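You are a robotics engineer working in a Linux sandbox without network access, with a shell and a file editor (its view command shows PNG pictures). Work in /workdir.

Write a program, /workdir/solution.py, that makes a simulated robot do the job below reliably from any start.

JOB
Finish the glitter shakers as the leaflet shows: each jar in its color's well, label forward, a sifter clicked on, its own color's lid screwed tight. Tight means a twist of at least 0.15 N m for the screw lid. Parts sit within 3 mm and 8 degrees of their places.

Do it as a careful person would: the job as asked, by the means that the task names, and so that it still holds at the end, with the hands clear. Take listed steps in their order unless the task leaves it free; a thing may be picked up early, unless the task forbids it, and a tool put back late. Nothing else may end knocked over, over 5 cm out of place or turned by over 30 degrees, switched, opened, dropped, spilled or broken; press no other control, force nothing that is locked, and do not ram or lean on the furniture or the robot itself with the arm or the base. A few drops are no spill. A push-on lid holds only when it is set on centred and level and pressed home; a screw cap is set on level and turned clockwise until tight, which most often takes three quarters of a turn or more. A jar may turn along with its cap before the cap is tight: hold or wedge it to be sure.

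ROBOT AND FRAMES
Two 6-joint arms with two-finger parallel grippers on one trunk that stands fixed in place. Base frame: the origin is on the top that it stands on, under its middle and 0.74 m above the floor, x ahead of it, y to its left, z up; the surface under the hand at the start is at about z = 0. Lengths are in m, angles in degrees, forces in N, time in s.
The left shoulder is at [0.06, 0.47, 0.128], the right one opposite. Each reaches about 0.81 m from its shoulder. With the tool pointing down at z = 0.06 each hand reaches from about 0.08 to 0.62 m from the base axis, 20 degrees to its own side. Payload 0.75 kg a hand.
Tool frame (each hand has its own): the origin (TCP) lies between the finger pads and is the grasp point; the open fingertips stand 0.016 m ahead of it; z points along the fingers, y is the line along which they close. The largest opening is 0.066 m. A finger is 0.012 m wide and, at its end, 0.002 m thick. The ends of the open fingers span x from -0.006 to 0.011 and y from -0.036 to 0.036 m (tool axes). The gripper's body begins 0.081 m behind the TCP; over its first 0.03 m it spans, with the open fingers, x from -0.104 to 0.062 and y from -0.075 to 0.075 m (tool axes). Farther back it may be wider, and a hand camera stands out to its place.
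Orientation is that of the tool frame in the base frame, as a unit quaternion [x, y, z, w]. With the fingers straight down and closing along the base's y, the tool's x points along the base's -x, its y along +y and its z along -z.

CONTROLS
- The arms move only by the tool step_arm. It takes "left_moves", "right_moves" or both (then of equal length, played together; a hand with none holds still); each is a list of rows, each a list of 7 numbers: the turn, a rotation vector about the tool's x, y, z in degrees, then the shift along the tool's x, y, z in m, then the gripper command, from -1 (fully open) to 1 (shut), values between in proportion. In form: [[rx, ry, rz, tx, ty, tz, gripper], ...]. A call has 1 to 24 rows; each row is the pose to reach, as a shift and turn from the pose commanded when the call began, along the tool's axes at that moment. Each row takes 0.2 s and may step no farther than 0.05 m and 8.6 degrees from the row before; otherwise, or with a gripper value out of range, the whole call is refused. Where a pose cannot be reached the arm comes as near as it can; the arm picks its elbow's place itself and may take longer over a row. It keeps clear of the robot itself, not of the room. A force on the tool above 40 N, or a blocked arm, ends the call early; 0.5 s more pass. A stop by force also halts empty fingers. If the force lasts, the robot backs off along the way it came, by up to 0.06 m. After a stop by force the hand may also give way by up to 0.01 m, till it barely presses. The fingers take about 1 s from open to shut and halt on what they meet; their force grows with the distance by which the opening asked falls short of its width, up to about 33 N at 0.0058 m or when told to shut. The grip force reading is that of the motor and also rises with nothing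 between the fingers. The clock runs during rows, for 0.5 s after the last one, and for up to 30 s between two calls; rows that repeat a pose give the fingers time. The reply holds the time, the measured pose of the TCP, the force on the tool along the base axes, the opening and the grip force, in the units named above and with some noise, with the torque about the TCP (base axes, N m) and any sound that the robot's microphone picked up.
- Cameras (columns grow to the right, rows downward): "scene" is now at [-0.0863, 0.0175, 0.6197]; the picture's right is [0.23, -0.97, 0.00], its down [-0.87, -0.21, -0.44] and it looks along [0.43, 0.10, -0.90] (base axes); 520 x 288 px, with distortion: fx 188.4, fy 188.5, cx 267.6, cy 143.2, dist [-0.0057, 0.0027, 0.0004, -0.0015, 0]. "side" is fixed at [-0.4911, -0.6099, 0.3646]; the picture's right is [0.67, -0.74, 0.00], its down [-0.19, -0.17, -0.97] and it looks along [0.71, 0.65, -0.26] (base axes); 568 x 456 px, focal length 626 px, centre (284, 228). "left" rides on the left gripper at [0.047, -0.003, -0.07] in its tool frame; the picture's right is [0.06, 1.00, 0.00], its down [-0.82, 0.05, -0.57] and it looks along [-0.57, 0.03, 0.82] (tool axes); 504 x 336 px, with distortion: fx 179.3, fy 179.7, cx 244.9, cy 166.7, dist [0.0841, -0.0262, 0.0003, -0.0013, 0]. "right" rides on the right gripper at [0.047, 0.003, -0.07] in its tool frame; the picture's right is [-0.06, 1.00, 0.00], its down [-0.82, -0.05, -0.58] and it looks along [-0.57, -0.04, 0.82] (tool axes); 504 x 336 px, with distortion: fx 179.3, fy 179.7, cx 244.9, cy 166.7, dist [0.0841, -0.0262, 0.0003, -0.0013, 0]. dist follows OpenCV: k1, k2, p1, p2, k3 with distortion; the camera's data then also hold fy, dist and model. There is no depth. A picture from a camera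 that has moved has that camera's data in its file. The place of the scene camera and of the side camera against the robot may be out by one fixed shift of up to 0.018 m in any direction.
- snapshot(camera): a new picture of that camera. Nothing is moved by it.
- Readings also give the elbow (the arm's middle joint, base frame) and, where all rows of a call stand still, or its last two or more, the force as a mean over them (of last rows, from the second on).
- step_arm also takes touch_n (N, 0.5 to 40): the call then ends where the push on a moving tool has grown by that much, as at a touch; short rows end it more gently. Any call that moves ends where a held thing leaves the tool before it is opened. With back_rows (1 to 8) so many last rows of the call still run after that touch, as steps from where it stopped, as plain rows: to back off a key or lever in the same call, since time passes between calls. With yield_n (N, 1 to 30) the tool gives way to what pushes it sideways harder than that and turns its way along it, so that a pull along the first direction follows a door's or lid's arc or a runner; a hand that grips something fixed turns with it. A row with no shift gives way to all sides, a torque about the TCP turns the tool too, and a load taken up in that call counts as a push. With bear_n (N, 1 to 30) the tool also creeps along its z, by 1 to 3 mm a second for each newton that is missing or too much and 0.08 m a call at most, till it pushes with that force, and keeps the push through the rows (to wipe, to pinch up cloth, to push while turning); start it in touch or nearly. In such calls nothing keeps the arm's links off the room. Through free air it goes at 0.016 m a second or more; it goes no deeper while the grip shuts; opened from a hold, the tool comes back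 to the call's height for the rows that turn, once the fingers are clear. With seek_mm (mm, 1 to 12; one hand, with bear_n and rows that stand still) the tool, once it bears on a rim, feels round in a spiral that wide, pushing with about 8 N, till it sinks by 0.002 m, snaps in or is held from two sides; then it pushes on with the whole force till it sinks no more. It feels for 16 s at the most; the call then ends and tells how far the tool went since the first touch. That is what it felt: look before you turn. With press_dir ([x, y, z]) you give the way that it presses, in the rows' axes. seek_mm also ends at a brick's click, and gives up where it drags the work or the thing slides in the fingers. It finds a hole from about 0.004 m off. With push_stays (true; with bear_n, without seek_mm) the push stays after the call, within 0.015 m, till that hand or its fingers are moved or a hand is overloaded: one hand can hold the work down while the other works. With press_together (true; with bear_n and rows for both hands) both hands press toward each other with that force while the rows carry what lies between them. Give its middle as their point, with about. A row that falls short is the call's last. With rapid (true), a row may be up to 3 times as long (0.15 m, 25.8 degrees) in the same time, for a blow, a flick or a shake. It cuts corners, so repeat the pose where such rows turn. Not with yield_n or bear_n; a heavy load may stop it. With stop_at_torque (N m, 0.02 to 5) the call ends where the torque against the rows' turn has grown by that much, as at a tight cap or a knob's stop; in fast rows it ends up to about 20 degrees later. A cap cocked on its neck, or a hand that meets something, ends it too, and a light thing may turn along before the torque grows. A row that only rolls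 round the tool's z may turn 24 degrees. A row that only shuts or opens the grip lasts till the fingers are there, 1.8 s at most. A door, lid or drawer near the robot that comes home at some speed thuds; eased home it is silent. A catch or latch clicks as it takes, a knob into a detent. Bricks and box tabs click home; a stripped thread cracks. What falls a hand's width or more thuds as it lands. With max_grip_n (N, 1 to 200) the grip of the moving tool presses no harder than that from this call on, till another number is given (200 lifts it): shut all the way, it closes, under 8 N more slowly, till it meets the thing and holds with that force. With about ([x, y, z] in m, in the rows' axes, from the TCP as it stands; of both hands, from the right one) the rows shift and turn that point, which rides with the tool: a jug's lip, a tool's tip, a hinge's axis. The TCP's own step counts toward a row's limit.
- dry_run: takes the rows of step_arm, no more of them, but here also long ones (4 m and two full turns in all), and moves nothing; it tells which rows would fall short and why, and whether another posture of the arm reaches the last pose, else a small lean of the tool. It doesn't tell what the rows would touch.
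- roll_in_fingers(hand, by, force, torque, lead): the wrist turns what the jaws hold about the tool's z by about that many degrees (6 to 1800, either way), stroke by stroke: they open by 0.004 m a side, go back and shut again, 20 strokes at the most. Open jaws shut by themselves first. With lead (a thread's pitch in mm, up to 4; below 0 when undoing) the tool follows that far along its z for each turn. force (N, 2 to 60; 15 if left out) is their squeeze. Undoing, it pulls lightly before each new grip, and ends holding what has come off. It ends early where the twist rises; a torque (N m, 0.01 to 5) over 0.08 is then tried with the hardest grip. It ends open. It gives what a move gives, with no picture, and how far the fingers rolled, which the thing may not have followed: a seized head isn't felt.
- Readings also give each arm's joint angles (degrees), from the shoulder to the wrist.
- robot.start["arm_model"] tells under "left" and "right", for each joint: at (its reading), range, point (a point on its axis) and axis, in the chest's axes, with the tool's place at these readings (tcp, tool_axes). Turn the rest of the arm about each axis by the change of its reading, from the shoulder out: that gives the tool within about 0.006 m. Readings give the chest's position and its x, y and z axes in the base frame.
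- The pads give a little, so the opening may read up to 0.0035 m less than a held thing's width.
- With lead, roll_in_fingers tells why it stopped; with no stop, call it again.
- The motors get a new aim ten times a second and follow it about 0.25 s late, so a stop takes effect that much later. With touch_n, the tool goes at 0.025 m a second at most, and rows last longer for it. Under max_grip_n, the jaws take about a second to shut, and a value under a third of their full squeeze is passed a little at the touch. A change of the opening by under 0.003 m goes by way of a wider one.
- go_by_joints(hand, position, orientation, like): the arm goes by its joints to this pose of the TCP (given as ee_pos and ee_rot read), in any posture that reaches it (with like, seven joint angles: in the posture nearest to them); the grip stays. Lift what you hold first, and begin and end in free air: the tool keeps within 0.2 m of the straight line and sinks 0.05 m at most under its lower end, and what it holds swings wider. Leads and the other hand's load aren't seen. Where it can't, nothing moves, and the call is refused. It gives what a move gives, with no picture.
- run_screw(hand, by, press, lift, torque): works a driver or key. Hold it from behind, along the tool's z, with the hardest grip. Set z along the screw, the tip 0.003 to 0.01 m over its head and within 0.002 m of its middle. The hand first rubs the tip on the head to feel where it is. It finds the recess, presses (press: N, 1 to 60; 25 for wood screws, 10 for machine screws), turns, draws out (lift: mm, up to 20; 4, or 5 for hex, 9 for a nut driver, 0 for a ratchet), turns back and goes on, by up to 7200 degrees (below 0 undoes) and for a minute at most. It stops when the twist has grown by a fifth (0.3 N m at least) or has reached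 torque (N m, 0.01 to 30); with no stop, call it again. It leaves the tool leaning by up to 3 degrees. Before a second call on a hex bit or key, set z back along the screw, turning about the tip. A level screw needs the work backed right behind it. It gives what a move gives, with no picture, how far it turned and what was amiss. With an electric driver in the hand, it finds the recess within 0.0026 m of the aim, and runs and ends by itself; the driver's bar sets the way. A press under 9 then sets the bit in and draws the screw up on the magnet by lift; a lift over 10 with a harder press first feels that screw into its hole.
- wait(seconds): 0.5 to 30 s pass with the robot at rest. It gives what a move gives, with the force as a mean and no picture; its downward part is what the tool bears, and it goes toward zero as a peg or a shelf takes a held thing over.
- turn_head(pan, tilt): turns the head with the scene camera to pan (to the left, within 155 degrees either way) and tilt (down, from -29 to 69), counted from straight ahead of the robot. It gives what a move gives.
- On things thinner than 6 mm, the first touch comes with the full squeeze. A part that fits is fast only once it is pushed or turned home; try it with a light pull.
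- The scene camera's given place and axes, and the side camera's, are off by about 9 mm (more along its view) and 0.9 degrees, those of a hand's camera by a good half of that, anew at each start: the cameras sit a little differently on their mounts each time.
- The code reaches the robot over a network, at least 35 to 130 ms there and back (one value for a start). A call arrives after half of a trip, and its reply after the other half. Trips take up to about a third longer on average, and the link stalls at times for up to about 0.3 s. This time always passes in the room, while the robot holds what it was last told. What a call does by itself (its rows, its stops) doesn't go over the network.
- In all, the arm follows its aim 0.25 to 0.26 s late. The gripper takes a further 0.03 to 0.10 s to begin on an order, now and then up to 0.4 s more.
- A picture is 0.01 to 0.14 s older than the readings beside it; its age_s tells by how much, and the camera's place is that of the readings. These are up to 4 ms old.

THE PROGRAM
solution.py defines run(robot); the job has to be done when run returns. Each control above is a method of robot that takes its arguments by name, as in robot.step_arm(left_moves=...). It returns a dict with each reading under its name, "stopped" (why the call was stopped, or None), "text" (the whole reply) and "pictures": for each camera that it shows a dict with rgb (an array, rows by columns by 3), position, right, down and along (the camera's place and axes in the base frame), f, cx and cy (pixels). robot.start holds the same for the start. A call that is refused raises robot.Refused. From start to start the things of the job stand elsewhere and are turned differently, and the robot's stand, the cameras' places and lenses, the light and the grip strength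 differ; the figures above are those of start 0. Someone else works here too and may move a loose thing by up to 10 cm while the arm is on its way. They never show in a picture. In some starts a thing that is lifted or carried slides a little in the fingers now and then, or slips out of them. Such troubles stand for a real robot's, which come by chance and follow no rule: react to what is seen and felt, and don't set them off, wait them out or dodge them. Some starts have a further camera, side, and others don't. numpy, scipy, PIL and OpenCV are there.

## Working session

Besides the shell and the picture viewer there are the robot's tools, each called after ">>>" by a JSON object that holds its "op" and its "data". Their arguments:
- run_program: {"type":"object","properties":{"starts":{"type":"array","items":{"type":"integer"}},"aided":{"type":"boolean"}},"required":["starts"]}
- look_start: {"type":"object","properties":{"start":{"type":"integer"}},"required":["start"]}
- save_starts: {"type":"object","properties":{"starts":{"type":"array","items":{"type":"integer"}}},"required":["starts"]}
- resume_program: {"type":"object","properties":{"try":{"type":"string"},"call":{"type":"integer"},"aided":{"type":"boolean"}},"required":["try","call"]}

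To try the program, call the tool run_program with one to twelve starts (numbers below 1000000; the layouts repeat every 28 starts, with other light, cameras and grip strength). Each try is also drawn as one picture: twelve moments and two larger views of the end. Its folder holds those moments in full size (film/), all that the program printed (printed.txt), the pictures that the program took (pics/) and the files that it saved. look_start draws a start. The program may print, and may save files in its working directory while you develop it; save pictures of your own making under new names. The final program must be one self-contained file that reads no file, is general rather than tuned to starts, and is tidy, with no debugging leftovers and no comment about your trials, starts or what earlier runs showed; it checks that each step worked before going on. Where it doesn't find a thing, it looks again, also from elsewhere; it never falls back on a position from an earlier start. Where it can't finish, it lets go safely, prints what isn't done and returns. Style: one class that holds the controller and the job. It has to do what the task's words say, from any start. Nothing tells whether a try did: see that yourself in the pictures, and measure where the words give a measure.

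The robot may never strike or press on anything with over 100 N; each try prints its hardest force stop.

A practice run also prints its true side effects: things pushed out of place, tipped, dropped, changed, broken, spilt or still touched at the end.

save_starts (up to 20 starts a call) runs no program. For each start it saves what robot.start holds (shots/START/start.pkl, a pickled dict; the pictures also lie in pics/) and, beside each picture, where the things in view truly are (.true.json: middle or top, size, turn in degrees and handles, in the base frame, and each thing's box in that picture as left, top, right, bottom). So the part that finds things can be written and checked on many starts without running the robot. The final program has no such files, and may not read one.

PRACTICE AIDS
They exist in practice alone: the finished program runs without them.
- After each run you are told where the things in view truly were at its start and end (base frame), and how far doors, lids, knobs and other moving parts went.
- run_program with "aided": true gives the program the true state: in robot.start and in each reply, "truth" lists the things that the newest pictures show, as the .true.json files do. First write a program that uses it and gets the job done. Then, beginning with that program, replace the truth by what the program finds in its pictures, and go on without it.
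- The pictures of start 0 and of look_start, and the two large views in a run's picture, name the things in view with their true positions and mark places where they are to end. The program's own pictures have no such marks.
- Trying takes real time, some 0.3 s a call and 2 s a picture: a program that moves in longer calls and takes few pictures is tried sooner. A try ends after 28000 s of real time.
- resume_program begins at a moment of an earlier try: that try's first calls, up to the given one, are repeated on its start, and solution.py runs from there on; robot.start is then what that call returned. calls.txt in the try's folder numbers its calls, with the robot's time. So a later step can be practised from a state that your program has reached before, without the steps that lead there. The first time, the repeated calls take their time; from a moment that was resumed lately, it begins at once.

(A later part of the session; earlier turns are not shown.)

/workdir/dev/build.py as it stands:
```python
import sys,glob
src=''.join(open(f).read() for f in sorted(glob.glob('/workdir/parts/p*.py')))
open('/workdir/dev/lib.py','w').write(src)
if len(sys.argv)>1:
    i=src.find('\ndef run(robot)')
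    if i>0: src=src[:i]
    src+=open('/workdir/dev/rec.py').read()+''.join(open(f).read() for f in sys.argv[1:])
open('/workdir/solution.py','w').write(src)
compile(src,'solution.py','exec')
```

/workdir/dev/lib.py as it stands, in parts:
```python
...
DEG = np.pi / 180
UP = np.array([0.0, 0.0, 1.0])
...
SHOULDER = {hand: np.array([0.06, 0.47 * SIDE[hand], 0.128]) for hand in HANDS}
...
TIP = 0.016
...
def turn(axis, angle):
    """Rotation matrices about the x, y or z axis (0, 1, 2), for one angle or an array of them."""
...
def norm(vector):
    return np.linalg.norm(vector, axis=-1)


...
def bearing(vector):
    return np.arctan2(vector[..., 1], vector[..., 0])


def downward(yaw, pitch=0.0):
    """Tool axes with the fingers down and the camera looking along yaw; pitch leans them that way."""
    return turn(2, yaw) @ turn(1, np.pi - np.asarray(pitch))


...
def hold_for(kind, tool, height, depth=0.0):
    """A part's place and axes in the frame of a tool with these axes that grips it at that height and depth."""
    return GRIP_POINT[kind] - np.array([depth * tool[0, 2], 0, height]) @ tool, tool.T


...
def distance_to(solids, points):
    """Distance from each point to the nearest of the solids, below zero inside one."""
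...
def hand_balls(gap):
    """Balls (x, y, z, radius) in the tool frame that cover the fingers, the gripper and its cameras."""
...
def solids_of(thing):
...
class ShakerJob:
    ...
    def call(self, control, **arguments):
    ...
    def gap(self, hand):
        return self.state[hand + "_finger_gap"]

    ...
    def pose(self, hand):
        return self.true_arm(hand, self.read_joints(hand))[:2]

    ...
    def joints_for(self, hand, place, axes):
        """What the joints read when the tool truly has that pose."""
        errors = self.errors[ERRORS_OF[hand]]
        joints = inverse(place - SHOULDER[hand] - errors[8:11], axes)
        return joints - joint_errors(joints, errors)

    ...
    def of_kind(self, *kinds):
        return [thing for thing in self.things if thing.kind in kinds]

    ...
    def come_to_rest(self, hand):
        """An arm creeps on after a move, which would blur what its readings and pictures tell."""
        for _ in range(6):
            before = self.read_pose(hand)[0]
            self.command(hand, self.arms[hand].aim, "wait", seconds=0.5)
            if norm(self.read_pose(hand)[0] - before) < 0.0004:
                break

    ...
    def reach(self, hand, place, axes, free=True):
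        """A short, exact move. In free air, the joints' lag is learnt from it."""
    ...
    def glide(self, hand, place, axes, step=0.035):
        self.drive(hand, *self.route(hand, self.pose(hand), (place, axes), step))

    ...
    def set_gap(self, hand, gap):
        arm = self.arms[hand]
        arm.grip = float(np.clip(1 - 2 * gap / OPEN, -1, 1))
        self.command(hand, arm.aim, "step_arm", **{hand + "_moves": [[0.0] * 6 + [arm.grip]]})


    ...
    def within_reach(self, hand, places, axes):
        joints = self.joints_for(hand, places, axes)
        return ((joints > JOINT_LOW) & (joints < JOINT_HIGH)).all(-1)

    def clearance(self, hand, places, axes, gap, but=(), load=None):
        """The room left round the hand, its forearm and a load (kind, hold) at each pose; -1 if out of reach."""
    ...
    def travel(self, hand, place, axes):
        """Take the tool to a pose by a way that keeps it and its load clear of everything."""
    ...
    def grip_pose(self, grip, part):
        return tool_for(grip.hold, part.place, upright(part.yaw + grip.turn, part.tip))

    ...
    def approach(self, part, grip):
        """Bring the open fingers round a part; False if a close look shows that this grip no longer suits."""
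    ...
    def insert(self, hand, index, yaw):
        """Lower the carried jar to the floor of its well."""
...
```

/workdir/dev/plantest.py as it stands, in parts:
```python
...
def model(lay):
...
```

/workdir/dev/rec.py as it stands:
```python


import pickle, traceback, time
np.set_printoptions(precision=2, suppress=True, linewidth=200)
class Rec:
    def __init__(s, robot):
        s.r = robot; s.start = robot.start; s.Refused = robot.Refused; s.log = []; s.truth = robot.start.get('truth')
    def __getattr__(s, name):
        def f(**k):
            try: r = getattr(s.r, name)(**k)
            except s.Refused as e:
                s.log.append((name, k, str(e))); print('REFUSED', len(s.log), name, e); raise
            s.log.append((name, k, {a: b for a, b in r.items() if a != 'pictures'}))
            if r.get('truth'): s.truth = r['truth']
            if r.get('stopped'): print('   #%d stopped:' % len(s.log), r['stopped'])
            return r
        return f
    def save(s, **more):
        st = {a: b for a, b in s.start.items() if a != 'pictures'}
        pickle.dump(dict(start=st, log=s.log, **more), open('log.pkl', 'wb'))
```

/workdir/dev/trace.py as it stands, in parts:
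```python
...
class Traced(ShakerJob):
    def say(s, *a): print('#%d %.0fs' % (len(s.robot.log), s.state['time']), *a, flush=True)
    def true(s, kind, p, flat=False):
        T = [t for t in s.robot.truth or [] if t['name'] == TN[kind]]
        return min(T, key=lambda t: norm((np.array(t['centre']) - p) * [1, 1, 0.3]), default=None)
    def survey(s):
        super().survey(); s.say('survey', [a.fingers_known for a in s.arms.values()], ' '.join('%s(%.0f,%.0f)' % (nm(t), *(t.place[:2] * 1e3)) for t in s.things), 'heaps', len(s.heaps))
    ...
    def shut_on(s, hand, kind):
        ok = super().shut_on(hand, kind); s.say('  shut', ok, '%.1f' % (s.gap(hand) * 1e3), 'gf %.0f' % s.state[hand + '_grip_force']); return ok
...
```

>>> {"op": "run_program", "data": {"starts": [20,48], "aided": true}}

```text
start 20: the program ran to its end; ended at 287 s after 218 calls; force stops 0; side effects: none; picture: runs/018_start20/film.png
truly, at the start (base frame, m): shaker caddy middle [0.191, 0.147, 0.019], turned -178.0 degrees; glitter jar middle [0.308, 0.395, 0.048], turned 162.0 degrees; glitter jar middle [0.413, 0.171, 0.044], turned 70.0 degrees; glitter jar middle [0.42, 0.299, 0.048], turned 88.0 degrees; glitter jar middle [0.406, 0.016, 0.044], turned 83.0 degrees; sifter middle [0.468, 0.026, 0.005], turned -72.0 degrees; screw lid middle [0.222, -0.106, 0.011], turned -145.0 degrees; sifter middle [0.465, -0.076, 0.005], turned 18.0 degrees; screw lid middle [0.557, -0.237, 0.011], turned 111.0 degrees; sifter middle [0.163, 0.049, 0.005], turned -68.0 degrees; screw lid middle [0.276, -0.211, 0.015], turned 5.0 degrees; sifter middle [0.222, -0.192, 0.01], turned 0.0 degrees; screw lid middle [0.292, -0.048, 0.011], turned 95.0 degrees; jar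 tray middle [0.36, 0.36, 0.005], turned -97.0 degrees; lid tray middle [0.365, -0.235, 0.005], turned -90.0 degrees; shaker leaflet middle [0.627, 0.055, 0.133], turned -90.0 degrees
truly, at the end (base frame, m): shaker caddy middle [0.191, 0.147, 0.019], turned -178.0 degrees; glitter jar middle [0.308, 0.395, 0.048], turned 162.0 degrees; glitter jar middle [0.413, 0.171, 0.044], turned 70.0 degrees; glitter jar middle [0.42, 0.299, 0.048], turned 88.0 degrees; glitter jar middle [0.406, 0.016, 0.044], turned 83.0 degrees; sifter middle [0.468, 0.026, 0.005], turned -72.0 degrees; screw lid middle [0.222, -0.068, 0.011], turned -132.0 degrees; sifter middle [0.465, -0.076, 0.005], turned 18.0 degrees; screw lid middle [0.557, -0.237, 0.011], turned 111.0 degrees; sifter middle [0.163, 0.049, 0.005], turned -68.0 degrees; screw lid middle [0.281, -0.167, 0.015], turned 1.0 degrees; sifter middle [0.228, -0.147, 0.01], turned -5.0 degrees; screw lid middle [0.292, -0.048, 0.011], turned 95.0 degrees; lid tray middle [0.367, -0.202, 0.005], turned -95.0 degrees; teal t-shirt middle [0.443, -0.47, 0.032], its own corners (two of the hem, then the upper outer ends) [[0.364, -0.475, 0.001], [0.436, -0.466, 0.001], [0.493, -0.569, 0.001], [0.388, -0.394, 0.001]], the middle of its top edge [0.527, -0.493, 0.005], 20% lying open
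0 home;

start 48: the program ran to its end; ended at 292 s after 234 calls; force stops 0; side effects: none; picture: runs/018_start48/film.png
truly, at the start (base frame, m): shaker caddy middle [0.191, 0.147, 0.019], turned -178.0 degrees; glitter jar middle [0.308, 0.394, 0.048], turned 162.0 degrees; glitter jar middle [0.413, 0.171, 0.044], turned 70.0 degrees; glitter jar middle [0.42, 0.299, 0.048], turned 88.0 degrees; glitter jar middle [0.406, 0.016, 0.044], turned 83.0 degrees; screw lid middle [0.222, -0.107, 0.011], turned -145.0 degrees; sifter middle [0.465, -0.076, 0.005], turned 18.0 degrees; screw lid middle [0.557, -0.237, 0.011], turned 110.0 degrees; sifter middle [0.163, 0.049, 0.005], turned -68.0 degrees; screw lid middle [0.276, -0.211, 0.015], turned 5.0 degrees; sifter middle [0.222, -0.192, 0.01], turned 0.0 degrees; screw lid middle [0.292, -0.049, 0.011], turned 95.0 degrees; jar tray middle [0.36, 0.36, 0.005], turned -97.0 degrees; lid tray middle [0.365, -0.235, 0.005], turned -90.0 degrees; shaker leaflet middle [0.627, 0.055, 0.133], turned -90.0 degrees
truly, at the end (base frame, m): shaker caddy middle [0.191, 0.147, 0.019], turned -178.0 degrees; glitter jar middle [0.308, 0.394, 0.048], turned 162.0 degrees; glitter jar middle [0.413, 0.171, 0.044], turned 70.0 degrees; glitter jar middle [0.42, 0.299, 0.048], turned 88.0 degrees; glitter jar middle [0.406, 0.016, 0.044], turned 83.0 degrees; sifter middle [0.468, 0.026, 0.005], turned -72.0 degrees; screw lid middle [0.217, -0.08, 0.011], turned -145.0 degrees; sifter middle [0.465, -0.076, 0.005], turned 18.0 degrees; screw lid middle [0.557, -0.237, 0.011], turned 110.0 degrees; sifter middle [0.163, 0.049, 0.005], turned -68.0 degrees; screw lid middle [0.277, -0.179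, 0.015], turned 4.0 degrees; sifter middle [0.223, -0.157, 0.009], turned -1.0 degrees; screw lid middle [0.292, -0.049, 0.011], turned 95.0 degrees; lid tray middle [0.366, -0.203, 0.005], turned -91.0 degrees; teal t-shirt middle [0.443, -0.471, 0.032], its own corners (two of the hem, then the upper outer ends) [[0.364, -0.475, 0.001], [0.436, -0.467, 0.001], [0.492, -0.569, 0.001], [0.388, -0.394, 0.001]], the middle of its top edge [0.527, -0.493, 0.005], 20% lying open
0 home;
```

```bash
cd /workdir; for s in 20 48; do cut -c1-260 runs/018_start$s/out.txt | grep -v lower; done
```

```text
#141 189s survey [True, True] cad(191,147) tra(366,-236) tra(360,361) lea(627,56) jarpi(308,395) jarpu(406,16) jargr(420,300) lidgr(276,-212) lidwh(558,-238) sif(163,49) sif(222,-193) sif(465,-76) jarwh(413,171) sif(469,26) lidpi(222,-107) lidpu(292,-49) heaps
#146 214s   locate sif True 0.87 [ 0.1   0.03 -0.14] z 4.3
#146 214s   locate tra True 0.96 [-0.06 -0.02  0.1 ] z 0.0
#146 214s   locate lidgr True 0.99 [ 0.4  -0.07  0.1 ] z 4.0
#152 220s round sif ([0.222, -0.192, 0.01], 1, 0.0, [0.005, 0.015]) tray ([0.365, -0.235, 0.005], 0, -90.0) F [0.1 0.4 6.5] T [-0.21  0.08  0.08] lean -0.0 z 27.3 gap 54.1
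#154 222s down 2 sif ([0.222, -0.192, 0.01], 1, 0.0, [0.005, 0.015]) tray ([0.365, -0.235, 0.005], 0, -90.0) F [-1.2 -1.1 16.1] T [-0.54  0.17 -0.02] lean 0.1 z 27.2 gap 54.5
#157 226s down 4 sif ([0.222, -0.191, 0.01], 1, 0.0, [0.005, 0.015]) tray ([0.365, -0.234, 0.005], 0, -90.0) F [-1.6 -2.  18.3] T [-0.64  0.16 -0.07] lean 0.2 z 27.2 gap 54.3
#159 228s   shut True 34.7 gf 33
#159 228s shut sif ([0.223, -0.191, 0.01], 1, 0.0, [0.005, 0.015]) tray ([0.366, -0.234, 0.005], 0, -90.0) F [0.3 1.3 0.9] T [-0.06  0.06 -0.01] lean 0.3 z 27.5 gap 34.7
#163 231s side -1 angle 3 sif ([0.223, -0.191, 0.01], 1, 0.0, [0.005, 0.015]) tray ([0.367, -0.234, 0.005], 0, -90.0) F [-0.2 -1.2 10.9] T [-0.61  0.12 -0.04] lean 4.0 z 28.3 gap 34.7
#166 234s side -1 angle 6 sif ([0.227, -0.171, 0.01], 1, -1.0, [0.005, 0.015]) tray ([0.37, -0.217, 0.005], 0, -91.0) F [0.8 1.1 6.7] T [-0.06  0.06 -0.01] lean 7.9 z 31.6 gap 0.0
   #167 stopped: stopped (right hand): the held thing left the tool; the commanded pose is now the measured one
#167 235s T the right arm was stopped: stopped (right hand): the held thing left the tool; the commanded pose is now the measured one
#167 235s side -1 angle 9 sif ([0.227, -0.171, 0.01], 1, -1.0, [0.005, 0.015]) tray ([0.37, -0.217, 0.005], 0, -91.0) F [-2.1 -1.1  1.8] T [ 0.09 -0.01 -0.03] lean 7.9 z 31.6 gap 0.0
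#170 238s side -1 angle 12 sif ([0.227, -0.171, 0.01], 1, -1.0, [0.005, 0.015]) tray ([0.37, -0.217, 0.005], 0, -91.0) F [2.8 3.  5. ] T [-0.03  0.03  0.  ] lean 13.2 z 31.3 gap 0.0
#172 240s side -1 angle 15 sif ([0.227, -0.172, 0.01], 1, -1.0, [0.004, 0.015]) tray ([0.369, -0.217, 0.005], 0, -91.0) F [2.5 2.5 3.9] T [ 0.03 -0.04  0.01] lean 16.0 z 30.9 gap 0.0
#174 242s side -1 angle 18 sif ([0.226, -0.173, 0.01], 1, -1.0, [0.004, 0.015]) tray ([0.368, -0.218, 0.005], 0, -91.0) F [1.2 3.2 3.4] T [-0.06  0.06  0.03] lean 19.2 z 30.3 gap 0.0
#178 246s side -1 angle 9 sif ([0.226, -0.171, 0.01], 1, -1.0, [0.004, 0.015]) tray ([0.369, -0.216, 0.005], 0, -91.0) F [-2.8 -4.7 11.4] T [ 0.05  0.05 -0.02] lean 10.2 z 30.5 gap 0.0
#180 248s side -1 angle 0 sif ([0.227, -0.17, 0.009], 2, -1.0, [0.004, 0.015]) tray ([0.37, -0.215, 0.005], 0, -91.0) F [-2.4 -4.2 17.6] T [ 0.05  0.09 -0.01] lean 1.6 z 30.5 gap 0.0
#182 250s side 1 angle 3 sif ([0.227, -0.169, 0.009], 2, -1.0, [0.004, 0.015]) tray ([0.37, -0.215, 0.005], 0, -91.0) F [ 2.8 -0.5 13.5] T [ 0.07 -0.32 -0.05] lean -1.5 z 30.6 gap 0.0
#184 252s side 1 angle 6 sif ([0.227, -0.168, 0.009], 2, -1.0, [0.004, 0.015]) tray ([0.369, -0.214, 0.005], 0, -91.0) F [-0.3 -1.2  3.9] T [ 0.07 -0.03 -0.01] lean -5.1 z 27.2 gap 0.0
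#186 254s side 1 angle 9 sif ([0.226, -0.169, 0.009], 2, -1.0, [0.004, 0.015]) tray ([0.369, -0.214, 0.005], 0, -91.0) F [-0.4 -0.6  3. ] T [ 0.09 -0.04 -0.03] lean -8.0 z 27.3 gap 0.0
#188 256s side 1 angle 12 sif ([0.226, -0.169, 0.009], 2, -1.0, [0.004, 0.015]) tray ([0.369, -0.215, 0.005], 0, -91.0) F [-1.3 -1.4  0.9] T [0.07 0.   0.03] lean -11.4 z 27.2 gap 0.0
#190 258s side 1 angle 15 sif ([0.226, -0.17, 0.01], 2, -1.0, [0.004, 0.015]) tray ([0.369, -0.215, 0.005], 0, -91.0) F [-0.8 -2.4 -0.4] T [ 0.07 -0.01  0.  ] lean -14.5 z 27.1 gap 0.0
#193 261s side 1 angle 18 sif ([0.226, -0.17, 0.01], 2, -1.0, [0.004, 0.015]) tray ([0.369, -0.215, 0.005], 0, -91.0) F [-0.6 -1.2 -0.2] T [0.   0.01 0.01] lean -17.6 z 28.3 gap 0.0
#197 265s side 1 angle 9 sif ([0.226, -0.169, 0.009], 2, -1.0, [0.004, 0.015]) tray ([0.369, -0.215, 0.005], 0, -91.0) F [1.2 3.1 2.7] T [-0.05  0.02  0.01] lean -8.2 z 27.4 gap 0.0
#199 267s side 1 angle 0 sif ([0.226, -0.169, 0.009], 2, -1.0, [0.004, 0.015]) tray ([0.369, -0.214, 0.005], 0, -91.0) F [1.  0.5 7.9] T [-0.06  0.05  0.  ] lean 1.3 z 27.2 gap 0.0
#202 270s lift 0 sif ([0.226, -0.17, 0.01], 2, -1.0, [0.004, 0.015]) tray ([0.368, -0.215, 0.005], 0, -91.0) F [-0.4 -1.7 -0.7] T [ 0.06 -0.03  0.05] lean 0.5 z 27.4 gap 0.0
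#205 273s lift 5 sif ([0.226, -0.17, 0.01], 2, -1.0, [0.004, 0.015]) tray ([0.368, -0.215, 0.005], 0, -91.0) F [ 1.   1.3 -1.4] T [ 0.06 -0.01  0.04] lean 0.3 z 33.8 gap 0.0
#209 277s lift 10 sif ([0.226, -0.17, 0.01], 2, -1.0, [0.004, 0.015]) tray ([0.368, -0.215, 0.005], 0, -91.0) F [ 0.   0.4 -2.2] T [ 0.07 -0.04  0.  ] lean 0.3 z 37.9 gap 0.0
#213 282s lift 20 sif ([0.226, -0.17, 0.01], 2, -1.0, [0.004, 0.015]) tray ([0.368, -0.215, 0.005], 0, -91.0) F [ 0.3  0.6 -2. ] T [ 0.04 -0.07 -0.01] lean 0.3 z 48.8 gap 0.0
#218 287s end sif ([0.228, -0.147, 0.01], 2, -5.0, [0.004, 0.015]) tray ([0.367, -0.202, 0.005], 0, -95.0) F [ 0.   0.5 -0.8] T [ 0.03 -0.01  0.  ] lean 0.5 z 79.7 gap 50.1
#146 187s survey [True, True] cad(189,147) tra(365,-236) tra(359,361) lea(626,56) jarpi(307,396) jarpu(406,16) jargr(419,300) lidgr(275,-212) lidwh(557,-237) jarwh(412,171) sif(221,-193) sif(162,49) sif(464,-76) lidpu(291,-49) sif(468,26) lidpi(221,-107) heaps
#150 211s   locate sif True 0.89 [ 0.24  0.01 -0.19] z 4.1
#150 211s   locate tra True 0.95 [-0.08  0.03  0.05] z 0.0
#150 211s   locate lidgr True 0.99 [0.44 0.09 0.08] z 3.9
#160 221s round sif ([0.222, -0.192, 0.01], 1, 0.0, [0.005, 0.015]) tray ([0.365, -0.235, 0.005], 0, -90.0) F [-2.4 -2.9  2.8] T [ 0.13 -0.05  0.04] lean -0.1 z 27.1 gap 53.9
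#162 223s down 2 sif ([0.222, -0.191, 0.01], 1, 0.0, [0.005, 0.015]) tray ([0.366, -0.234, 0.005], 0, -90.0) F [-2.  -0.1 13.9] T [-0.52  0.14 -0.1 ] lean 0.1 z 26.9 gap 54.2
#165 226s down 4 sif ([0.223, -0.191, 0.01], 1, 0.0, [0.005, 0.015]) tray ([0.366, -0.234, 0.005], 0, -90.0) F [-1.8 -0.7 18.2] T [-0.58  0.19 -0.08] lean 0.3 z 27.0 gap 54.2
#167 228s   shut True 34.7 gf 33
#167 228s shut sif ([0.223, -0.191, 0.01], 1, 0.0, [0.005, 0.015]) tray ([0.367, -0.234, 0.005], 0, -90.0) F [0.6 1.3 0.6] T [-0.08  0.01  0.02] lean 0.3 z 27.1 gap 34.7
#171 231s side -1 angle 3 sif ([0.224, -0.19, 0.01], 1, 0.0, [0.005, 0.015]) tray ([0.367, -0.234, 0.005], 0, -90.0) F [-0.4 -1.7 12.5] T [-0.63  0.17  0.01] lean 3.6 z 28.0 gap 34.7
#174 234s side -1 angle 6 sif ([0.228, -0.171, 0.01], 1, 0.0, [0.005, 0.015]) tray ([0.371, -0.215, 0.005], 0, -90.0) F [0.6 0.3 8.4] T [ 0.    0.07 -0.01] lean 7.4 z 31.3 gap 0.0
   #175 stopped: stopped (right hand): the held thing left the tool; the commanded pose is now the measured one
#175 235s T the right arm was stopped: stopped (right hand): the held thing left the tool; the commanded pose is now the measured one
#175 235s side -1 angle 9 sif ([0.228, -0.171, 0.01], 1, 0.0, [0.005, 0.015]) tray ([0.371, -0.215, 0.005], 0, -90.0) F [-1.5 -0.3  3.2] T [ 0.12 -0.03 -0.03] lean 7.5 z 31.4 gap 0.0
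#178 238s side -1 angle 12 sif ([0.228, -0.171, 0.01], 1, 0.0, [0.005, 0.015]) tray ([0.371, -0.214, 0.005], 0, -90.0) F [2.1 2.  5.6] T [-0.04  0.06  0.05] lean 13.4 z 30.8 gap 0.0
#180 240s side -1 angle 15 sif ([0.227, -0.171, 0.01], 1, 0.0, [0.004, 0.015]) tray ([0.371, -0.214, 0.005], 0, -90.0) F [1.8 2.1 4.9] T [-0.04  0.07  0.01] lean 16.3 z 30.7 gap 0.0
#182 241s side -1 angle 18 sif ([0.226, -0.172, 0.01], 1, 0.0, [0.004, 0.015]) tray ([0.37, -0.215, 0.005], 0, -90.0) F [2.  3.1 3.6] T [-0.02  0.05  0.  ] lean 18.9 z 30.4 gap 0.0
#186 245s side -1 angle 9 sif ([0.227, -0.171, 0.01], 1, 0.0, [0.004, 0.015]) tray ([0.37, -0.214, 0.005], 0, -90.0) F [-3.2 -4.3 14.4] T [ 0.05  0.04 -0.01] lean 10.4 z 30.3 gap 0.0
#188 247s side -1 angle 0 sif ([0.227, -0.17, 0.009], 2, 0.0, [0.004, 0.015]) tray ([0.371, -0.213, 0.005], 0, -90.0) F [-3.  -5.4 19.3] T [ 0.04  0.1  -0.04] lean 1.6 z 30.5 gap 0.0
#194 253s side 1 angle 3 sif ([0.227, -0.167, 0.009], 2, 0.0, [0.004, 0.015]) tray ([0.371, -0.211, 0.005], 0, -90.0) F [-3.  -4.2 15.7] T [-0.07  0.1   0.07] lean -1.4 z 30.4 gap 0.0
#198 257s side 1 angle 6 sif ([0.226, -0.167, 0.009], 2, 0.0, [0.004, 0.015]) tray ([0.37, -0.21, 0.005], 0, -90.0) F [ 1.9  1.6 14.4] T [-0.01 -0.19 -0.01] lean -4.6 z 30.4 gap 0.0
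#201 260s side 1 angle 9 sif ([0.225, -0.168, 0.009], 2, 0.0, [0.004, 0.015]) tray ([0.369, -0.21, 0.005], 0, -90.0) F [-0.6 -1.4 12.3] T [ 0.05  0.16 -0.01] lean -7.8 z 30.5 gap 0.0
#205 264s side 1 angle 12 sif ([0.224, -0.168, 0.009], 2, 0.0, [0.004, 0.015]) tray ([0.368, -0.21, 0.005], 0, -90.0) F [-2.8 -2.5  9.7] T [ 0.02  0.06 -0.01] lean -11.1 z 30.4 gap 0.0
#207 266s side 1 angle 15 sif ([0.224, -0.169, 0.009], 2, 0.0, [0.004, 0.015]) tray ([0.368, -0.21, 0.005], 0, -90.0) F [-3.5 -1.5  7.6] T [0.02 0.02 0.05] lean -13.8 z 30.6 gap 0.0
#209 268s side 1 angle 18 sif ([0.223, -0.169, 0.009], 2, 1.0, [0.004, 0.015]) tray ([0.367, -0.211, 0.005], 0, -89.0) F [-0.6 -1.2  9. ] T [ 0.04 -0.24  0.09] lean -17.1 z 30.4 gap 0.0
#213 271s side 1 angle 9 sif ([0.224, -0.169, 0.009], 2, 1.0, [0.004, 0.015]) tray ([0.367, -0.211, 0.005], 0, -89.0) F [-2.7  1.2  9.3] T [ 0.    0.09 -0.01] lean -7.7 z 30.8 gap 0.0
#216 274s side 1 angle 0 sif ([0.226, -0.168, 0.009], 2, 0.0, [0.004, 0.015]) tray ([0.37, -0.21, 0.005], 0, -90.0) F [-2.1  0.2 12. ] T [0.01 0.05 0.03] lean 1.8 z 30.5 gap 0.0
#220 279s lift 0 sif ([0.223, -0.17, 0.009], 2, 1.0, [0.004, 0.015]) tray ([0.367, -0.212, 0.005], 0, -89.0) F [-3.6 -1.9 10.1] T [0.   0.09 0.  ] lean 0.7 z 30.4 gap 0.0
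#223 282s lift 5 sif ([0.223, -0.171, 0.009], 2, 1.0, [0.004, 0.015]) tray ([0.367, -0.212, 0.005], 0, -89.0) F [ 1.2  2.1 -1.9] T [ 0.05 -0.02 -0.02] lean 0.2 z 30.6 gap 0.0
#226 284s lift 10 sif ([0.223, -0.171, 0.009], 2, 1.0, [0.004, 0.015]) tray ([0.367, -0.212, 0.005], 0, -89.0) F [ 0.1  0.7 -1.1] T [ 0.06 -0.03 -0.02] lean 0.2 z 36.4 gap 0.0
#229 288s lift 20 sif ([0.223, -0.171, 0.009], 2, 1.0, [0.004, 0.015]) tray ([0.367, -0.212, 0.005], 0, -89.0) F [ 0.   0.5 -1.1] T [ 0.07 -0.03  0.03] lean 0.2 z 45.6 gap 0.0
#234 292s end sif ([0.223, -0.157, 0.009], 2, -1.0, [0.004, 0.015]) tray ([0.366, -0.203, 0.005], 0, -91.0) F [-0.1 -1.  -2.2] T [ 0.05 -0.02 -0.01] lean 0.3 z 79.9 gap 50.4
```

```bash
cd /workdir && cat > dev/pull.py <<'E'

def main(J):
    J.survey()
    tray, part = min(product(J.of_kind('tray'), J.of_kind('sifter')), key=lambda p: distance_to(solids_of(p[0]), p[1].place))
    hand = 'right'
    def tell(tag):
        a = J.true('sifter', part.place); T = [t for t in J.robot.truth if t['name'] == 'lid tray']
        J.say(tag, 'sif', a and (a['centre'], a['tilt'], a['yaw'], a['foot_top_z']), 'tray', T and (T[0]['centre'], T[0]['tilt'], T[0]['yaw']), 'F', np.array(J.state[hand + '_wrist_force']), 'FL', np.array(J.state['left_wrist_force']),
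              'z %.1f zl %.1f' % (J.pose(hand)[0][2] * 1e3, J.pose('left')[0][2] * 1e3), 'gap %.1f' % (J.gap(hand) * 1e3), [l for l in J.state['text'].splitlines() if 'reach' in l or 'heard' in l] or '')
    tool = downward(0, -26 * DEG)
    grip = Record(hand=hand, hold=hold_for('sifter', tool, 0.003, 0.005), height=0.003, turn=-np.pi / 2 - part.yaw, gap=0.05)
    J.grip_room = lambda *a: 1
    J.approach(part, grip); J.shut_on(hand, 'sifter'); tell('shut')
    P = part.place * [1, 1, 0] + [0.04, 0.022, 0.004]
    axes = downward(bearing(P - SHOULDER['left']), 42 * DEG) @ turn(2, ROLL * DEG)
    place = P - axes @ [0.004, 0, TIP]
    J.working = 'left'; J.set_gap('left', 0)
    try:
        J.travel('left', place + [0, 0.08, 0.08], axes)
        J.glide('left', place + [0, 0.02, 0.025], axes, 0.015); J.come_to_rest('left'); tell('near')
        for d in (-0.008, 0, 0.006, 0.012, 0.018, 0.024, 0.03, 0.036):
            J.reach('left', place - UP * d, axes, free=False); J.come_to_rest('left'); tell('press %.0f' % (d * 1e3))
            if J.state['left_wrist_force'][2] > 27: break
    except Trouble as t: J.say('T', t)
    here, frame = J.pose(hand)
    try:
        for h in (0.002, 0.004, 0.006, 0.008, 0.010, 0.012, 0.014, 0.016, 0.018, 0.021):
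            J.reach(hand, here + UP * h, frame, free=False); J.come_to_rest(hand); J.call('wait', seconds=2); tell('pull %.0f' % (h * 1e3))
            if J.gap(hand) < 0.02: break
    except Trouble as t: J.say('T', t)
    J.call('wait', seconds=20); tell('later'); J.call('snapshot', camera='scene'); J.call('snapshot', camera='right')
ROLL = 90
E
python3 dev/build.py dev/trace.py dev/pull.py && python3 - <<'E'
import numpy as np,sys
sys.path.insert(0,'/workdir/dev')
exec(open('/workdir/dev/plantest.py').read().rsplit("if __name__",1)[0])
J=model(20); J.errors[:]=0; part=[t for t in J.of_kind('sifter') if t.place[2]>.004][0]
g=Record(hold=hold_for('sifter',downward(0,-26*DEG),.003,.005),turn=-np.pi/2-part.yaw); p,a=J.grip_pose(g,part)
print(p,a.round(2),J.joints_for('right',p,a)/DEG,J.clearance('right',p,a,.05,[part]))
B=hand_balls(.036); R=p+B[:,:3]@a.T
for roll in (90,-90,0):
    P=part.place*[1,1,0]+[.04,.022,.004]; ax=downward(bearing(P-SHOULDER['left']),42*DEG)@turn(2,roll*DEG); pl=P-ax@[.004,0,TIP]
    C=hand_balls(0); L=pl+C[:,:3]@ax.T
    print(roll,(J.joints_for('left',pl,ax)/DEG).round(),J.clearance('left',pl,ax,0,[part]),(norm(R[:,None]-L)-B[:,3:]-C[:,3]).min(),J.within_reach('left',pl+[0,.08,.08],ax))
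E
```

```text
[ 0.22 -0.2   0.02] [[-0.    1.   -0.  ]
 [ 0.9   0.    0.44]
 [ 0.44  0.   -0.9 ]] [ 48.31  -1.78 141.63  41.52  26.09 102.83] -0.0044928095049690114
90 [-73.  46.  70.   1.  22.  89.] -0.0014506259015520107 0.015953902735298345 True
-90 [-72.  46.  70.  -1.  22. -89.] -0.00010533775860908923 0.01849277439712975 True
0 [-72.  46.  69.   0.  23.  -0.] 0.007283007850683584 0.01747389971306865 True
```

```bash
cd /workdir && python3 - <<'E'
import numpy as np,sys
sys.path.insert(0,'/workdir/dev')
exec(open('/workdir/dev/plantest.py').read().rsplit("if __name__",1)[0])
J=model(20); J.errors[:]=0; part=[t for t in J.of_kind('sifter') if t.place[2]>.004][0]
for yaw in (-90,-110,-125,-70):
  for pitch in (-18,-26,-34):
    g=Record(hold=hold_for('sifter',downward(0,pitch*DEG),.003,.005),turn=yaw*DEG-part.yaw); p,a=J.grip_pose(g,part)
    B=hand_balls(.036); R=p+B[:,:3]@a.T; o=[]
    for roll in (90,-90,0):
        P=part.place*[1,1,0]+[.04,.022,.004]; ax=downward(bearing(P-SHOULDER['left']),42*DEG)@turn(2,roll*DEG); pl=P-ax@[.004,0,TIP]
        C=hand_balls(0); L=pl+C[:,:3]@ax.T; o.append((norm(R[:,None]-L)-B[:,3:]-C[:,3]).min())
    print(yaw,pitch,'%.1f'%(1e3*J.clearance('right',p,a,.046,[part])),(np.array(o)*1e3).round())
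E
```

```text
-90 -18 -1.9 [ 4.  8. 14.]
-90 -26 -4.3 [16. 18. 17.]
-90 -34 -6.9 [17. 18. 18.]
-110 -18 1.7 [ 4.  7. 12.]
-110 -26 1.5 [16. 20. 19.]
-110 -34 -1000.0 [22. 24. 23.]
-125 -18 -1000.0 [ 5.  8. 11.]
-125 -26 4.7 [16. 20. 19.]
-125 -34 -1000.0 [27. 28. 28.]
-70 -18 -0.8 [ 6. 11.  7.]
-70 -26 -3.9 [11. 13. 11.]
-70 -34 -7.2 [12. 14. 12.]
```

```bash
cd /workdir && sed -i 's/turn=-np.pi \/ 2 - part.yaw, gap=0.05)/turn=-112 * DEG - part.yaw, gap=0.046)/; s/^ROLL = 90/ROLL = 0/' dev/pull.py && python3 dev/build.py dev/trace.py dev/pull.py
```

```text
(no output)
```

>>> {"op": "run_program", "data": {"starts": [20,48], "aided": true}}

```text
start 20: the program ran to its end; ended at 333 s after 230 calls; force stops 0; side effects: lid tray is still touched; picture: runs/019_start20/film.png
truly, at the start (base frame, m): shaker caddy middle [0.191, 0.147, 0.019], turned -178.0 degrees; glitter jar middle [0.308, 0.395, 0.048], turned 162.0 degrees; glitter jar middle [0.413, 0.171, 0.044], turned 70.0 degrees; glitter jar middle [0.42, 0.299, 0.048], turned 88.0 degrees; glitter jar middle [0.406, 0.016, 0.044], turned 83.0 degrees; sifter middle [0.468, 0.026, 0.005], turned -72.0 degrees; screw lid middle [0.222, -0.106, 0.011], turned -145.0 degrees; sifter middle [0.465, -0.076, 0.005], turned 18.0 degrees; screw lid middle [0.557, -0.237, 0.011], turned 111.0 degrees; sifter middle [0.163, 0.049, 0.005], turned -68.0 degrees; screw lid middle [0.276, -0.211, 0.015], turned 5.0 degrees; sifter middle [0.222, -0.192, 0.01], turned 0.0 degrees; screw lid middle [0.292, -0.048, 0.011], turned 95.0 degrees; jar tray middle [0.36, 0.36, 0.005], turned -97.0 degrees; lid tray middle [0.365, -0.235, 0.005], turned -90.0 degrees; shaker leaflet middle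 [0.627, 0.055, 0.133], turned -90.0 degrees
truly, at the end (base frame, m): shaker caddy middle [0.191, 0.147, 0.019], turned -178.0 degrees; glitter jar middle [0.308, 0.395, 0.048], turned 162.0 degrees; glitter jar middle [0.413, 0.171, 0.044], turned 70.0 degrees; glitter jar middle [0.42, 0.299, 0.048], turned 88.0 degrees; glitter jar middle [0.406, 0.016, 0.044], turned 83.0 degrees; sifter middle [0.468, 0.026, 0.005], turned -72.0 degrees; screw lid middle [0.222, -0.106, 0.011], turned -145.0 degrees; sifter middle [0.465, -0.076, 0.005], turned 18.0 degrees; screw lid middle [0.557, -0.237, 0.011], turned 111.0 degrees; sifter middle [0.163, 0.049, 0.005], turned -68.0 degrees; screw lid middle [0.271, -0.22, 0.014], turned 3.0 degrees; sifter middle [0.208, -0.194, 0.012], turned 19.0 degrees; screw lid middle [0.292, -0.048, 0.011], turned 95.0 degrees; lid tray middle [0.36, -0.247, 0.005], turned -92.0 degrees; teal t-shirt middle [0.443, -0.47, 0.032], its own corners (two of the hem, then the upper outer ends) [[0.364, -0.475, 0.001], [0.436, -0.466, 0.001], [0.493, -0.569, 0.001], [0.388, -0.394, 0.001]], the middle of its top edge [0.527, -0.493, 0.005], 20% lying open; shaker leaflet middle [0.627, 0.055, 0.133], turned -90.0 degrees
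0 home;

start 48: the program ran to its end; ended at 311 s after 224 calls; force stops 0; side effects: lid tray is still touched; picture: runs/019_start48/film.png
truly, at the start (base frame, m): shaker caddy middle [0.191, 0.147, 0.019], turned -178.0 degrees; glitter jar middle [0.308, 0.394, 0.048], turned 162.0 degrees; glitter jar middle [0.413, 0.171, 0.044], turned 70.0 degrees; glitter jar middle [0.42, 0.299, 0.048], turned 88.0 degrees; glitter jar middle [0.406, 0.016, 0.044], turned 83.0 degrees; screw lid middle [0.222, -0.107, 0.011], turned -145.0 degrees; sifter middle [0.465, -0.076, 0.005], turned 18.0 degrees; screw lid middle [0.557, -0.237, 0.011], turned 110.0 degrees; sifter middle [0.163, 0.049, 0.005], turned -68.0 degrees; screw lid middle [0.276, -0.211, 0.015], turned 5.0 degrees; sifter middle [0.222, -0.192, 0.01], turned 0.0 degrees; screw lid middle [0.292, -0.049, 0.011], turned 95.0 degrees; jar tray middle [0.36, 0.36, 0.005], turned -97.0 degrees; lid tray middle [0.365, -0.235, 0.005], turned -90.0 degrees; shaker leaflet middle [0.627, 0.055, 0.133], turned -90.0 degrees
truly, at the end (base frame, m): shaker caddy middle [0.191, 0.147, 0.019], turned -178.0 degrees; glitter jar middle [0.308, 0.394, 0.048], turned 162.0 degrees; glitter jar middle [0.413, 0.171, 0.044], turned 70.0 degrees; glitter jar middle [0.42, 0.299, 0.048], turned 88.0 degrees; glitter jar middle [0.406, 0.016, 0.044], turned 83.0 degrees; screw lid middle [0.222, -0.107, 0.011], turned -145.0 degrees; sifter middle [0.465, -0.076, 0.005], turned 18.0 degrees; screw lid middle [0.557, -0.237, 0.011], turned 110.0 degrees; sifter middle [0.163, 0.049, 0.005], turned -68.0 degrees; screw lid middle [0.272, -0.222, 0.014], turned 2.0 degrees; sifter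 middle [0.214, -0.199, 0.013], turned -1.0 degrees; screw lid middle [0.292, -0.049, 0.011], turned 95.0 degrees; lid tray middle [0.361, -0.251, 0.005], turned -94.0 degrees; teal t-shirt middle [0.443, -0.471, 0.032], its own corners (two of the hem, then the upper outer ends) [[0.364, -0.475, 0.001], [0.436, -0.467, 0.001], [0.492, -0.569, 0.001], [0.388, -0.394, 0.001]], the middle of its top edge [0.527, -0.493, 0.005], 20% lying open; shaker leaflet middle [0.627, 0.055, 0.133], turned -90.0 degrees
0 home;
```

```bash
cd /workdir; for s in 20 48; do cut -c1-330 runs/019_start$s/out.txt | grep -v "lower\|survey\|locate"; done
```

```text
#159 222s   shut True 34.5 gf 33
#159 222s shut sif ([0.222, -0.19, 0.01], 1, 0.0, [0.005, 0.015]) tray ([0.365, -0.234, 0.005], 0, -90.0) F [-0.2  0.6  0.4] FL [-0.1  0.1 -0.6] z 21.2 zl 251.1 gap 34.5 
#165 238s near sif ([0.222, -0.19, 0.01], 1, 0.0, [0.005, 0.015]) tray ([0.365, -0.234, 0.005], 0, -90.0) F [-0.3  0.9  2.8] FL [-1.2  3.6  0.6] z 21.1 zl 41.4 gap 34.5 
#168 242s press -8 sif ([0.222, -0.19, 0.01], 1, 0.0, [0.005, 0.015]) tray ([0.365, -0.234, 0.005], 0, -90.0) F [0.3 1.3 2.3] FL [-0.6  3.5  0.5] z 21.1 zl 24.4 gap 34.3 
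#170 244s press 0 sif ([0.222, -0.19, 0.01], 1, 0.0, [0.005, 0.015]) tray ([0.365, -0.235, 0.005], 0, -90.0) F [ 0.6 -0.8  2.4] FL [-1.1  2.5  5.3] z 21.1 zl 22.2 gap 34.3 
#172 246s press 6 sif ([0.222, -0.191, 0.01], 1, -1.0, [0.005, 0.015]) tray ([0.365, -0.235, 0.005], 0, -91.0) F [ 0.2 -1.3  4.7] FL [-1.2  3.4  8.6] z 20.9 zl 22.0 gap 34.5 
#174 248s press 12 sif ([0.223, -0.191, 0.01], 1, -1.0, [0.005, 0.015]) tray ([0.366, -0.236, 0.005], 0, -91.0) F [ 0.  -2.1  4.8] FL [-2.   4.5 11.3] z 20.9 zl 22.1 gap 34.5 
#176 250s press 18 sif ([0.223, -0.192, 0.01], 1, -1.0, [0.005, 0.015]) tray ([0.366, -0.237, 0.005], 0, -91.0) F [-0.4 -4.6  6.1] FL [-2.6  7.5 16.3] z 20.9 zl 21.9 gap 34.5 
#178 252s press 24 sif ([0.224, -0.192, 0.01], 1, -1.0, [0.005, 0.015]) tray ([0.366, -0.238, 0.005], 0, -91.0) F [-0.7 -5.1  6.6] FL [-1.9 10.7 17.4] z 20.9 zl 21.7 gap 34.5 
#180 254s press 30 sif ([0.224, -0.192, 0.01], 1, -1.0, [0.005, 0.015]) tray ([0.367, -0.238, 0.005], 0, -91.0) F [-0.5 -5.2  7.7] FL [-3.5 12.1 21.5] z 20.9 zl 21.5 gap 34.5 
REFUSED 181 go_by_joints it found no way there; nothing moved
#183 256s press 36 sif ([0.224, -0.193, 0.01], 1, -1.0, [0.005, 0.015]) tray ([0.367, -0.239, 0.005], 0, -91.0) F [ 0.3 -1.7  2.5] FL [-1.2  3.9 20.6] z 20.9 zl 21.6 gap 34.3 
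REFUSED 184 go_by_joints it found no way there; nothing moved
#187 260s pull 2 sif ([0.223, -0.193, 0.01], 1, -1.0, [0.005, 0.015]) tray ([0.366, -0.239, 0.005], 0, -91.0) F [ 4.7  1.6 -9.2] FL [-1.6  3.6 19.2] z 21.1 zl 21.7 gap 34.3 
REFUSED 188 go_by_joints it found no way there; nothing moved
#192 266s pull 4 sif ([0.222, -0.195, 0.01], 1, -1.0, [0.005, 0.016]) tray ([0.365, -0.241, 0.005], 0, -91.0) F [  0.1   2.  -11.1] FL [-1.   1.8 20.5] z 21.6 zl 21.8 gap 34.3 
REFUSED 193 go_by_joints it found no way there; nothing moved
#196 271s pull 6 sif ([0.222, -0.195, 0.01], 1, -1.0, [0.005, 0.016]) tray ([0.364, -0.241, 0.005], 0, -91.0) F [  1.1   1.5 -14.6] FL [-0.6  1.8 21.3] z 21.8 zl 21.5 gap 34.3 
REFUSED 197 go_by_joints it found no way there; nothing moved
#200 276s pull 8 sif ([0.222, -0.196, 0.011], 1, -1.0, [0.005, 0.016]) tray ([0.364, -0.241, 0.005], 0, -91.0) F [  2.1   2.7 -15.6] FL [-0.4  1.7 20.4] z 22.1 zl 21.5 gap 34.3 
REFUSED 201 go_by_joints it found no way there; nothing moved
#204 281s pull 10 sif ([0.219, -0.198, 0.011], 1, -1.0, [0.006, 0.016]) tray ([0.362, -0.243, 0.005], 0, -91.0) F [  2.    1.5 -17. ] FL [-0.5  1.3 20.2] z 22.5 zl 21.5 gap 34.3 
REFUSED 205 go_by_joints it found no way there; nothing moved
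#208 286s pull 12 sif ([0.219, -0.199, 0.011], 1, -1.0, [0.006, 0.017]) tray ([0.362, -0.244, 0.005], 0, -91.0) F [  1.6   1.9 -18.7] FL [-0.9  1.3 20.1] z 22.9 zl 21.8 gap 34.3 
#211 290s pull 14 sif ([0.218, -0.2, 0.012], 2, -1.0, [0.006, 0.017]) tray ([0.361, -0.245, 0.005], 0, -91.0) F [  1.2   2.6 -18.7] FL [-0.2  1.4 21. ] z 23.5 zl 21.8 gap 34.3 
#216 297s pull 16 sif ([0.218, -0.2, 0.013], 2, -1.0, [0.007, 0.019]) tray ([0.36, -0.245, 0.006], 1, -91.0) F [  2.1   1.9 -18.4] FL [-0.4  0.7 21.5] z 24.7 zl 22.2 gap 34.3 
#224 308s pull 18 sif ([0.22, -0.198, 0.013], 2, -2.0, [0.007, 0.018]) tray ([0.362, -0.246, 0.005], 0, -92.0) F [ -0.9   0.  -17. ] FL [-1.4  0.5 21.1] z 31.0 zl 21.6 gap 33.8 
#227 312s pull 21 sif ([0.219, -0.2, 0.013], 2, -2.0, [0.007, 0.019]) tray ([0.361, -0.248, 0.005], 0, -92.0) F [  1.2   1.2 -18.4] FL [-0.8  0.5 21.8] z 31.4 zl 21.7 gap 33.8 
#228 333s later sif ([0.208, -0.194, 0.011], 23, 19.0, [-0.002, 0.025]) tray ([0.36, -0.247, 0.005], 0, -92.0) F [-0.1  0.5 -1.8] FL [-0.1  0.2 20.2] z 43.5 zl 21.8 gap 0.0 
#156 212s   shut True 34.3 gf 33
#156 212s shut sif ([0.222, -0.191, 0.01], 1, 0.0, [0.005, 0.015]) tray ([0.366, -0.235, 0.005], 0, -90.0) F [ 0.2 -0.9  0.8] FL [ 0.1 -0.9 -0.2] z 20.2 zl 251.7 gap 34.3 
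#162 228s near sif ([0.222, -0.19, 0.01], 1, 0.0, [0.005, 0.015]) tray ([0.365, -0.234, 0.005], 0, -90.0) F [ 0.3  0.6 -0.8] FL [-0.6  3.8  0.8] z 20.6 zl 42.0 gap 34.3 
#165 231s press -8 sif ([0.222, -0.19, 0.01], 1, 0.0, [0.005, 0.015]) tray ([0.365, -0.234, 0.005], 0, -90.0) F [-0.2  1.4 -0.5] FL [-1.5  3.7 -0.3] z 20.5 zl 24.1 gap 34.3 
#167 233s press 0 sif ([0.222, -0.19, 0.01], 1, 0.0, [0.005, 0.015]) tray ([0.365, -0.235, 0.005], 0, -90.0) F [ 0.3 -0.2  1.8] FL [-0.6  2.   5.7] z 20.3 zl 22.3 gap 34.3 
#169 234s press 6 sif ([0.223, -0.191, 0.01], 1, -1.0, [0.005, 0.015]) tray ([0.366, -0.235, 0.005], 0, -91.0) F [ 0.4 -1.5  1.4] FL [-1.1  5.3  8.9] z 20.2 zl 22.0 gap 34.3 
#171 236s press 12 sif ([0.224, -0.192, 0.01], 1, -1.0, [0.005, 0.015]) tray ([0.367, -0.237, 0.005], 0, -91.0) F [ 0.1 -2.7  3.8] FL [-2.4  8.2 14.7] z 20.2 zl 21.9 gap 34.3 
#173 238s press 18 sif ([0.225, -0.193, 0.01], 1, -1.0, [0.005, 0.015]) tray ([0.367, -0.239, 0.005], 0, -91.0) F [ 1.5 -5.5  4.8] FL [-3.3 10.4 17.1] z 20.3 zl 21.9 gap 34.3 
#176 241s press 24 sif ([0.225, -0.193, 0.01], 1, -2.0, [0.005, 0.015]) tray ([0.368, -0.24, 0.005], 0, -92.0) F [ 0.7 -5.1  4.8] FL [-2.8  8.7 18.8] z 20.2 zl 21.9 gap 34.3 
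#178 243s press 30 sif ([0.226, -0.194, 0.01], 1, -2.0, [0.005, 0.015]) tray ([0.368, -0.241, 0.005], 0, -92.0) F [ 0.5 -6.2  6. ] FL [-3.5 11.5 21.1] z 20.2 zl 21.8 gap 34.3 
REFUSED 179 go_by_joints it found no way there; nothing moved
#181 245s press 36 sif ([0.226, -0.194, 0.01], 1, -2.0, [0.005, 0.015]) tray ([0.368, -0.241, 0.005], 0, -92.0) F [ 1.3 -2.2  1.9] FL [-0.7  3.  20.4] z 20.3 zl 21.7 gap 34.3 
REFUSED 182 go_by_joints it found no way there; nothing moved
#185 250s pull 2 sif ([0.225, -0.194, 0.01], 1, -2.0, [0.005, 0.015]) tray ([0.367, -0.242, 0.005], 0, -92.0) F [ 2.6  0.8 -9. ] FL [-0.7  3.7 19.9] z 20.4 zl 21.7 gap 34.3 
REFUSED 186 go_by_joints it found no way there; nothing moved
#189 254s pull 4 sif ([0.224, -0.195, 0.01], 1, -2.0, [0.005, 0.015]) tray ([0.367, -0.242, 0.005], 0, -92.0) F [ 1.8  4.9 -8.7] FL [-0.4  1.8 19.5] z 20.6 zl 21.5 gap 34.3 
REFUSED 190 go_by_joints it found no way there; nothing moved
#193 259s pull 6 sif ([0.223, -0.198, 0.01], 1, -1.0, [0.005, 0.016]) tray ([0.366, -0.244, 0.005], 0, -91.0) F [ -0.1   1.8 -12.5] FL [ 0.   2.2 20. ] z 21.1 zl 21.7 gap 34.3 
REFUSED 194 go_by_joints it found no way there; nothing moved
#197 263s pull 8 sif ([0.223, -0.198, 0.011], 1, -1.0, [0.005, 0.016]) tray ([0.366, -0.244, 0.005], 0, -91.0) F [  1.    1.8 -16.2] FL [-1.   1.9 20.3] z 21.2 zl 21.7 gap 34.3 
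REFUSED 198 go_by_joints it found no way there; nothing moved
#201 268s pull 10 sif ([0.222, -0.199, 0.011], 1, -1.0, [0.006, 0.016]) tray ([0.365, -0.245, 0.005], 0, -91.0) F [  0.7   0.6 -17.7] FL [-0.3  1.2 20.7] z 21.8 zl 21.8 gap 34.3 
REFUSED 202 go_by_joints it found no way there; nothing moved
#205 272s pull 12 sif ([0.222, -0.199, 0.011], 1, -1.0, [0.006, 0.017]) tray ([0.364, -0.246, 0.005], 0, -91.0) F [  0.9   2.1 -18.5] FL [-0.4  0.6 20.3] z 22.2 zl 21.9 gap 34.3 
REFUSED 206 go_by_joints it found no way there; nothing moved
#209 277s pull 14 sif ([0.221, -0.201, 0.012], 1, -1.0, [0.007, 0.017]) tray ([0.364, -0.247, 0.006], 0, -91.0) F [  1.7   2.7 -18.8] FL [-1.2  0.8 21.1] z 22.6 zl 22.1 gap 34.3 
REFUSED 210 go_by_joints it found no way there; nothing moved
#213 281s pull 16 sif ([0.22, -0.202, 0.013], 2, -1.0, [0.007, 0.019]) tray ([0.363, -0.248, 0.007], 1, -91.0) F [  1.    1.5 -20.7] FL [ 0.   0.8 22.3] z 23.9 zl 22.6 gap 34.3 
REFUSED 214 go_by_joints it found no way there; nothing moved
#217 286s pull 18 sif ([0.22, -0.202, 0.014], 3, -1.0, [0.008, 0.02]) tray ([0.362, -0.248, 0.008], 2, -91.0) F [  1.8   0.6 -20.3] FL [-0.5  2.6 22.4] z 24.7 zl 23.0 gap 34.3 
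REFUSED 218 go_by_joints it found no way there; nothing moved
#221 290s pull 21 sif ([0.22, -0.203, 0.015], 4, -2.0, [0.008, 0.021]) tray ([0.362, -0.249, 0.009], 2, -91.0) F [  1.5   0.5 -16.2] FL [-0.7  2.4 21.5] z 27.7 zl 23.3 gap 34.3 
#222 311s later sif ([0.214, -0.199, 0.013], 28, -1.0, [0.0, 0.026]) tray ([0.361, -0.251, 0.005], 0, -94.0) F [ 0.3  0.  -1.7] FL [ 1.   0.7 21.6] z 42.1 zl 21.7 gap 0.0 
```

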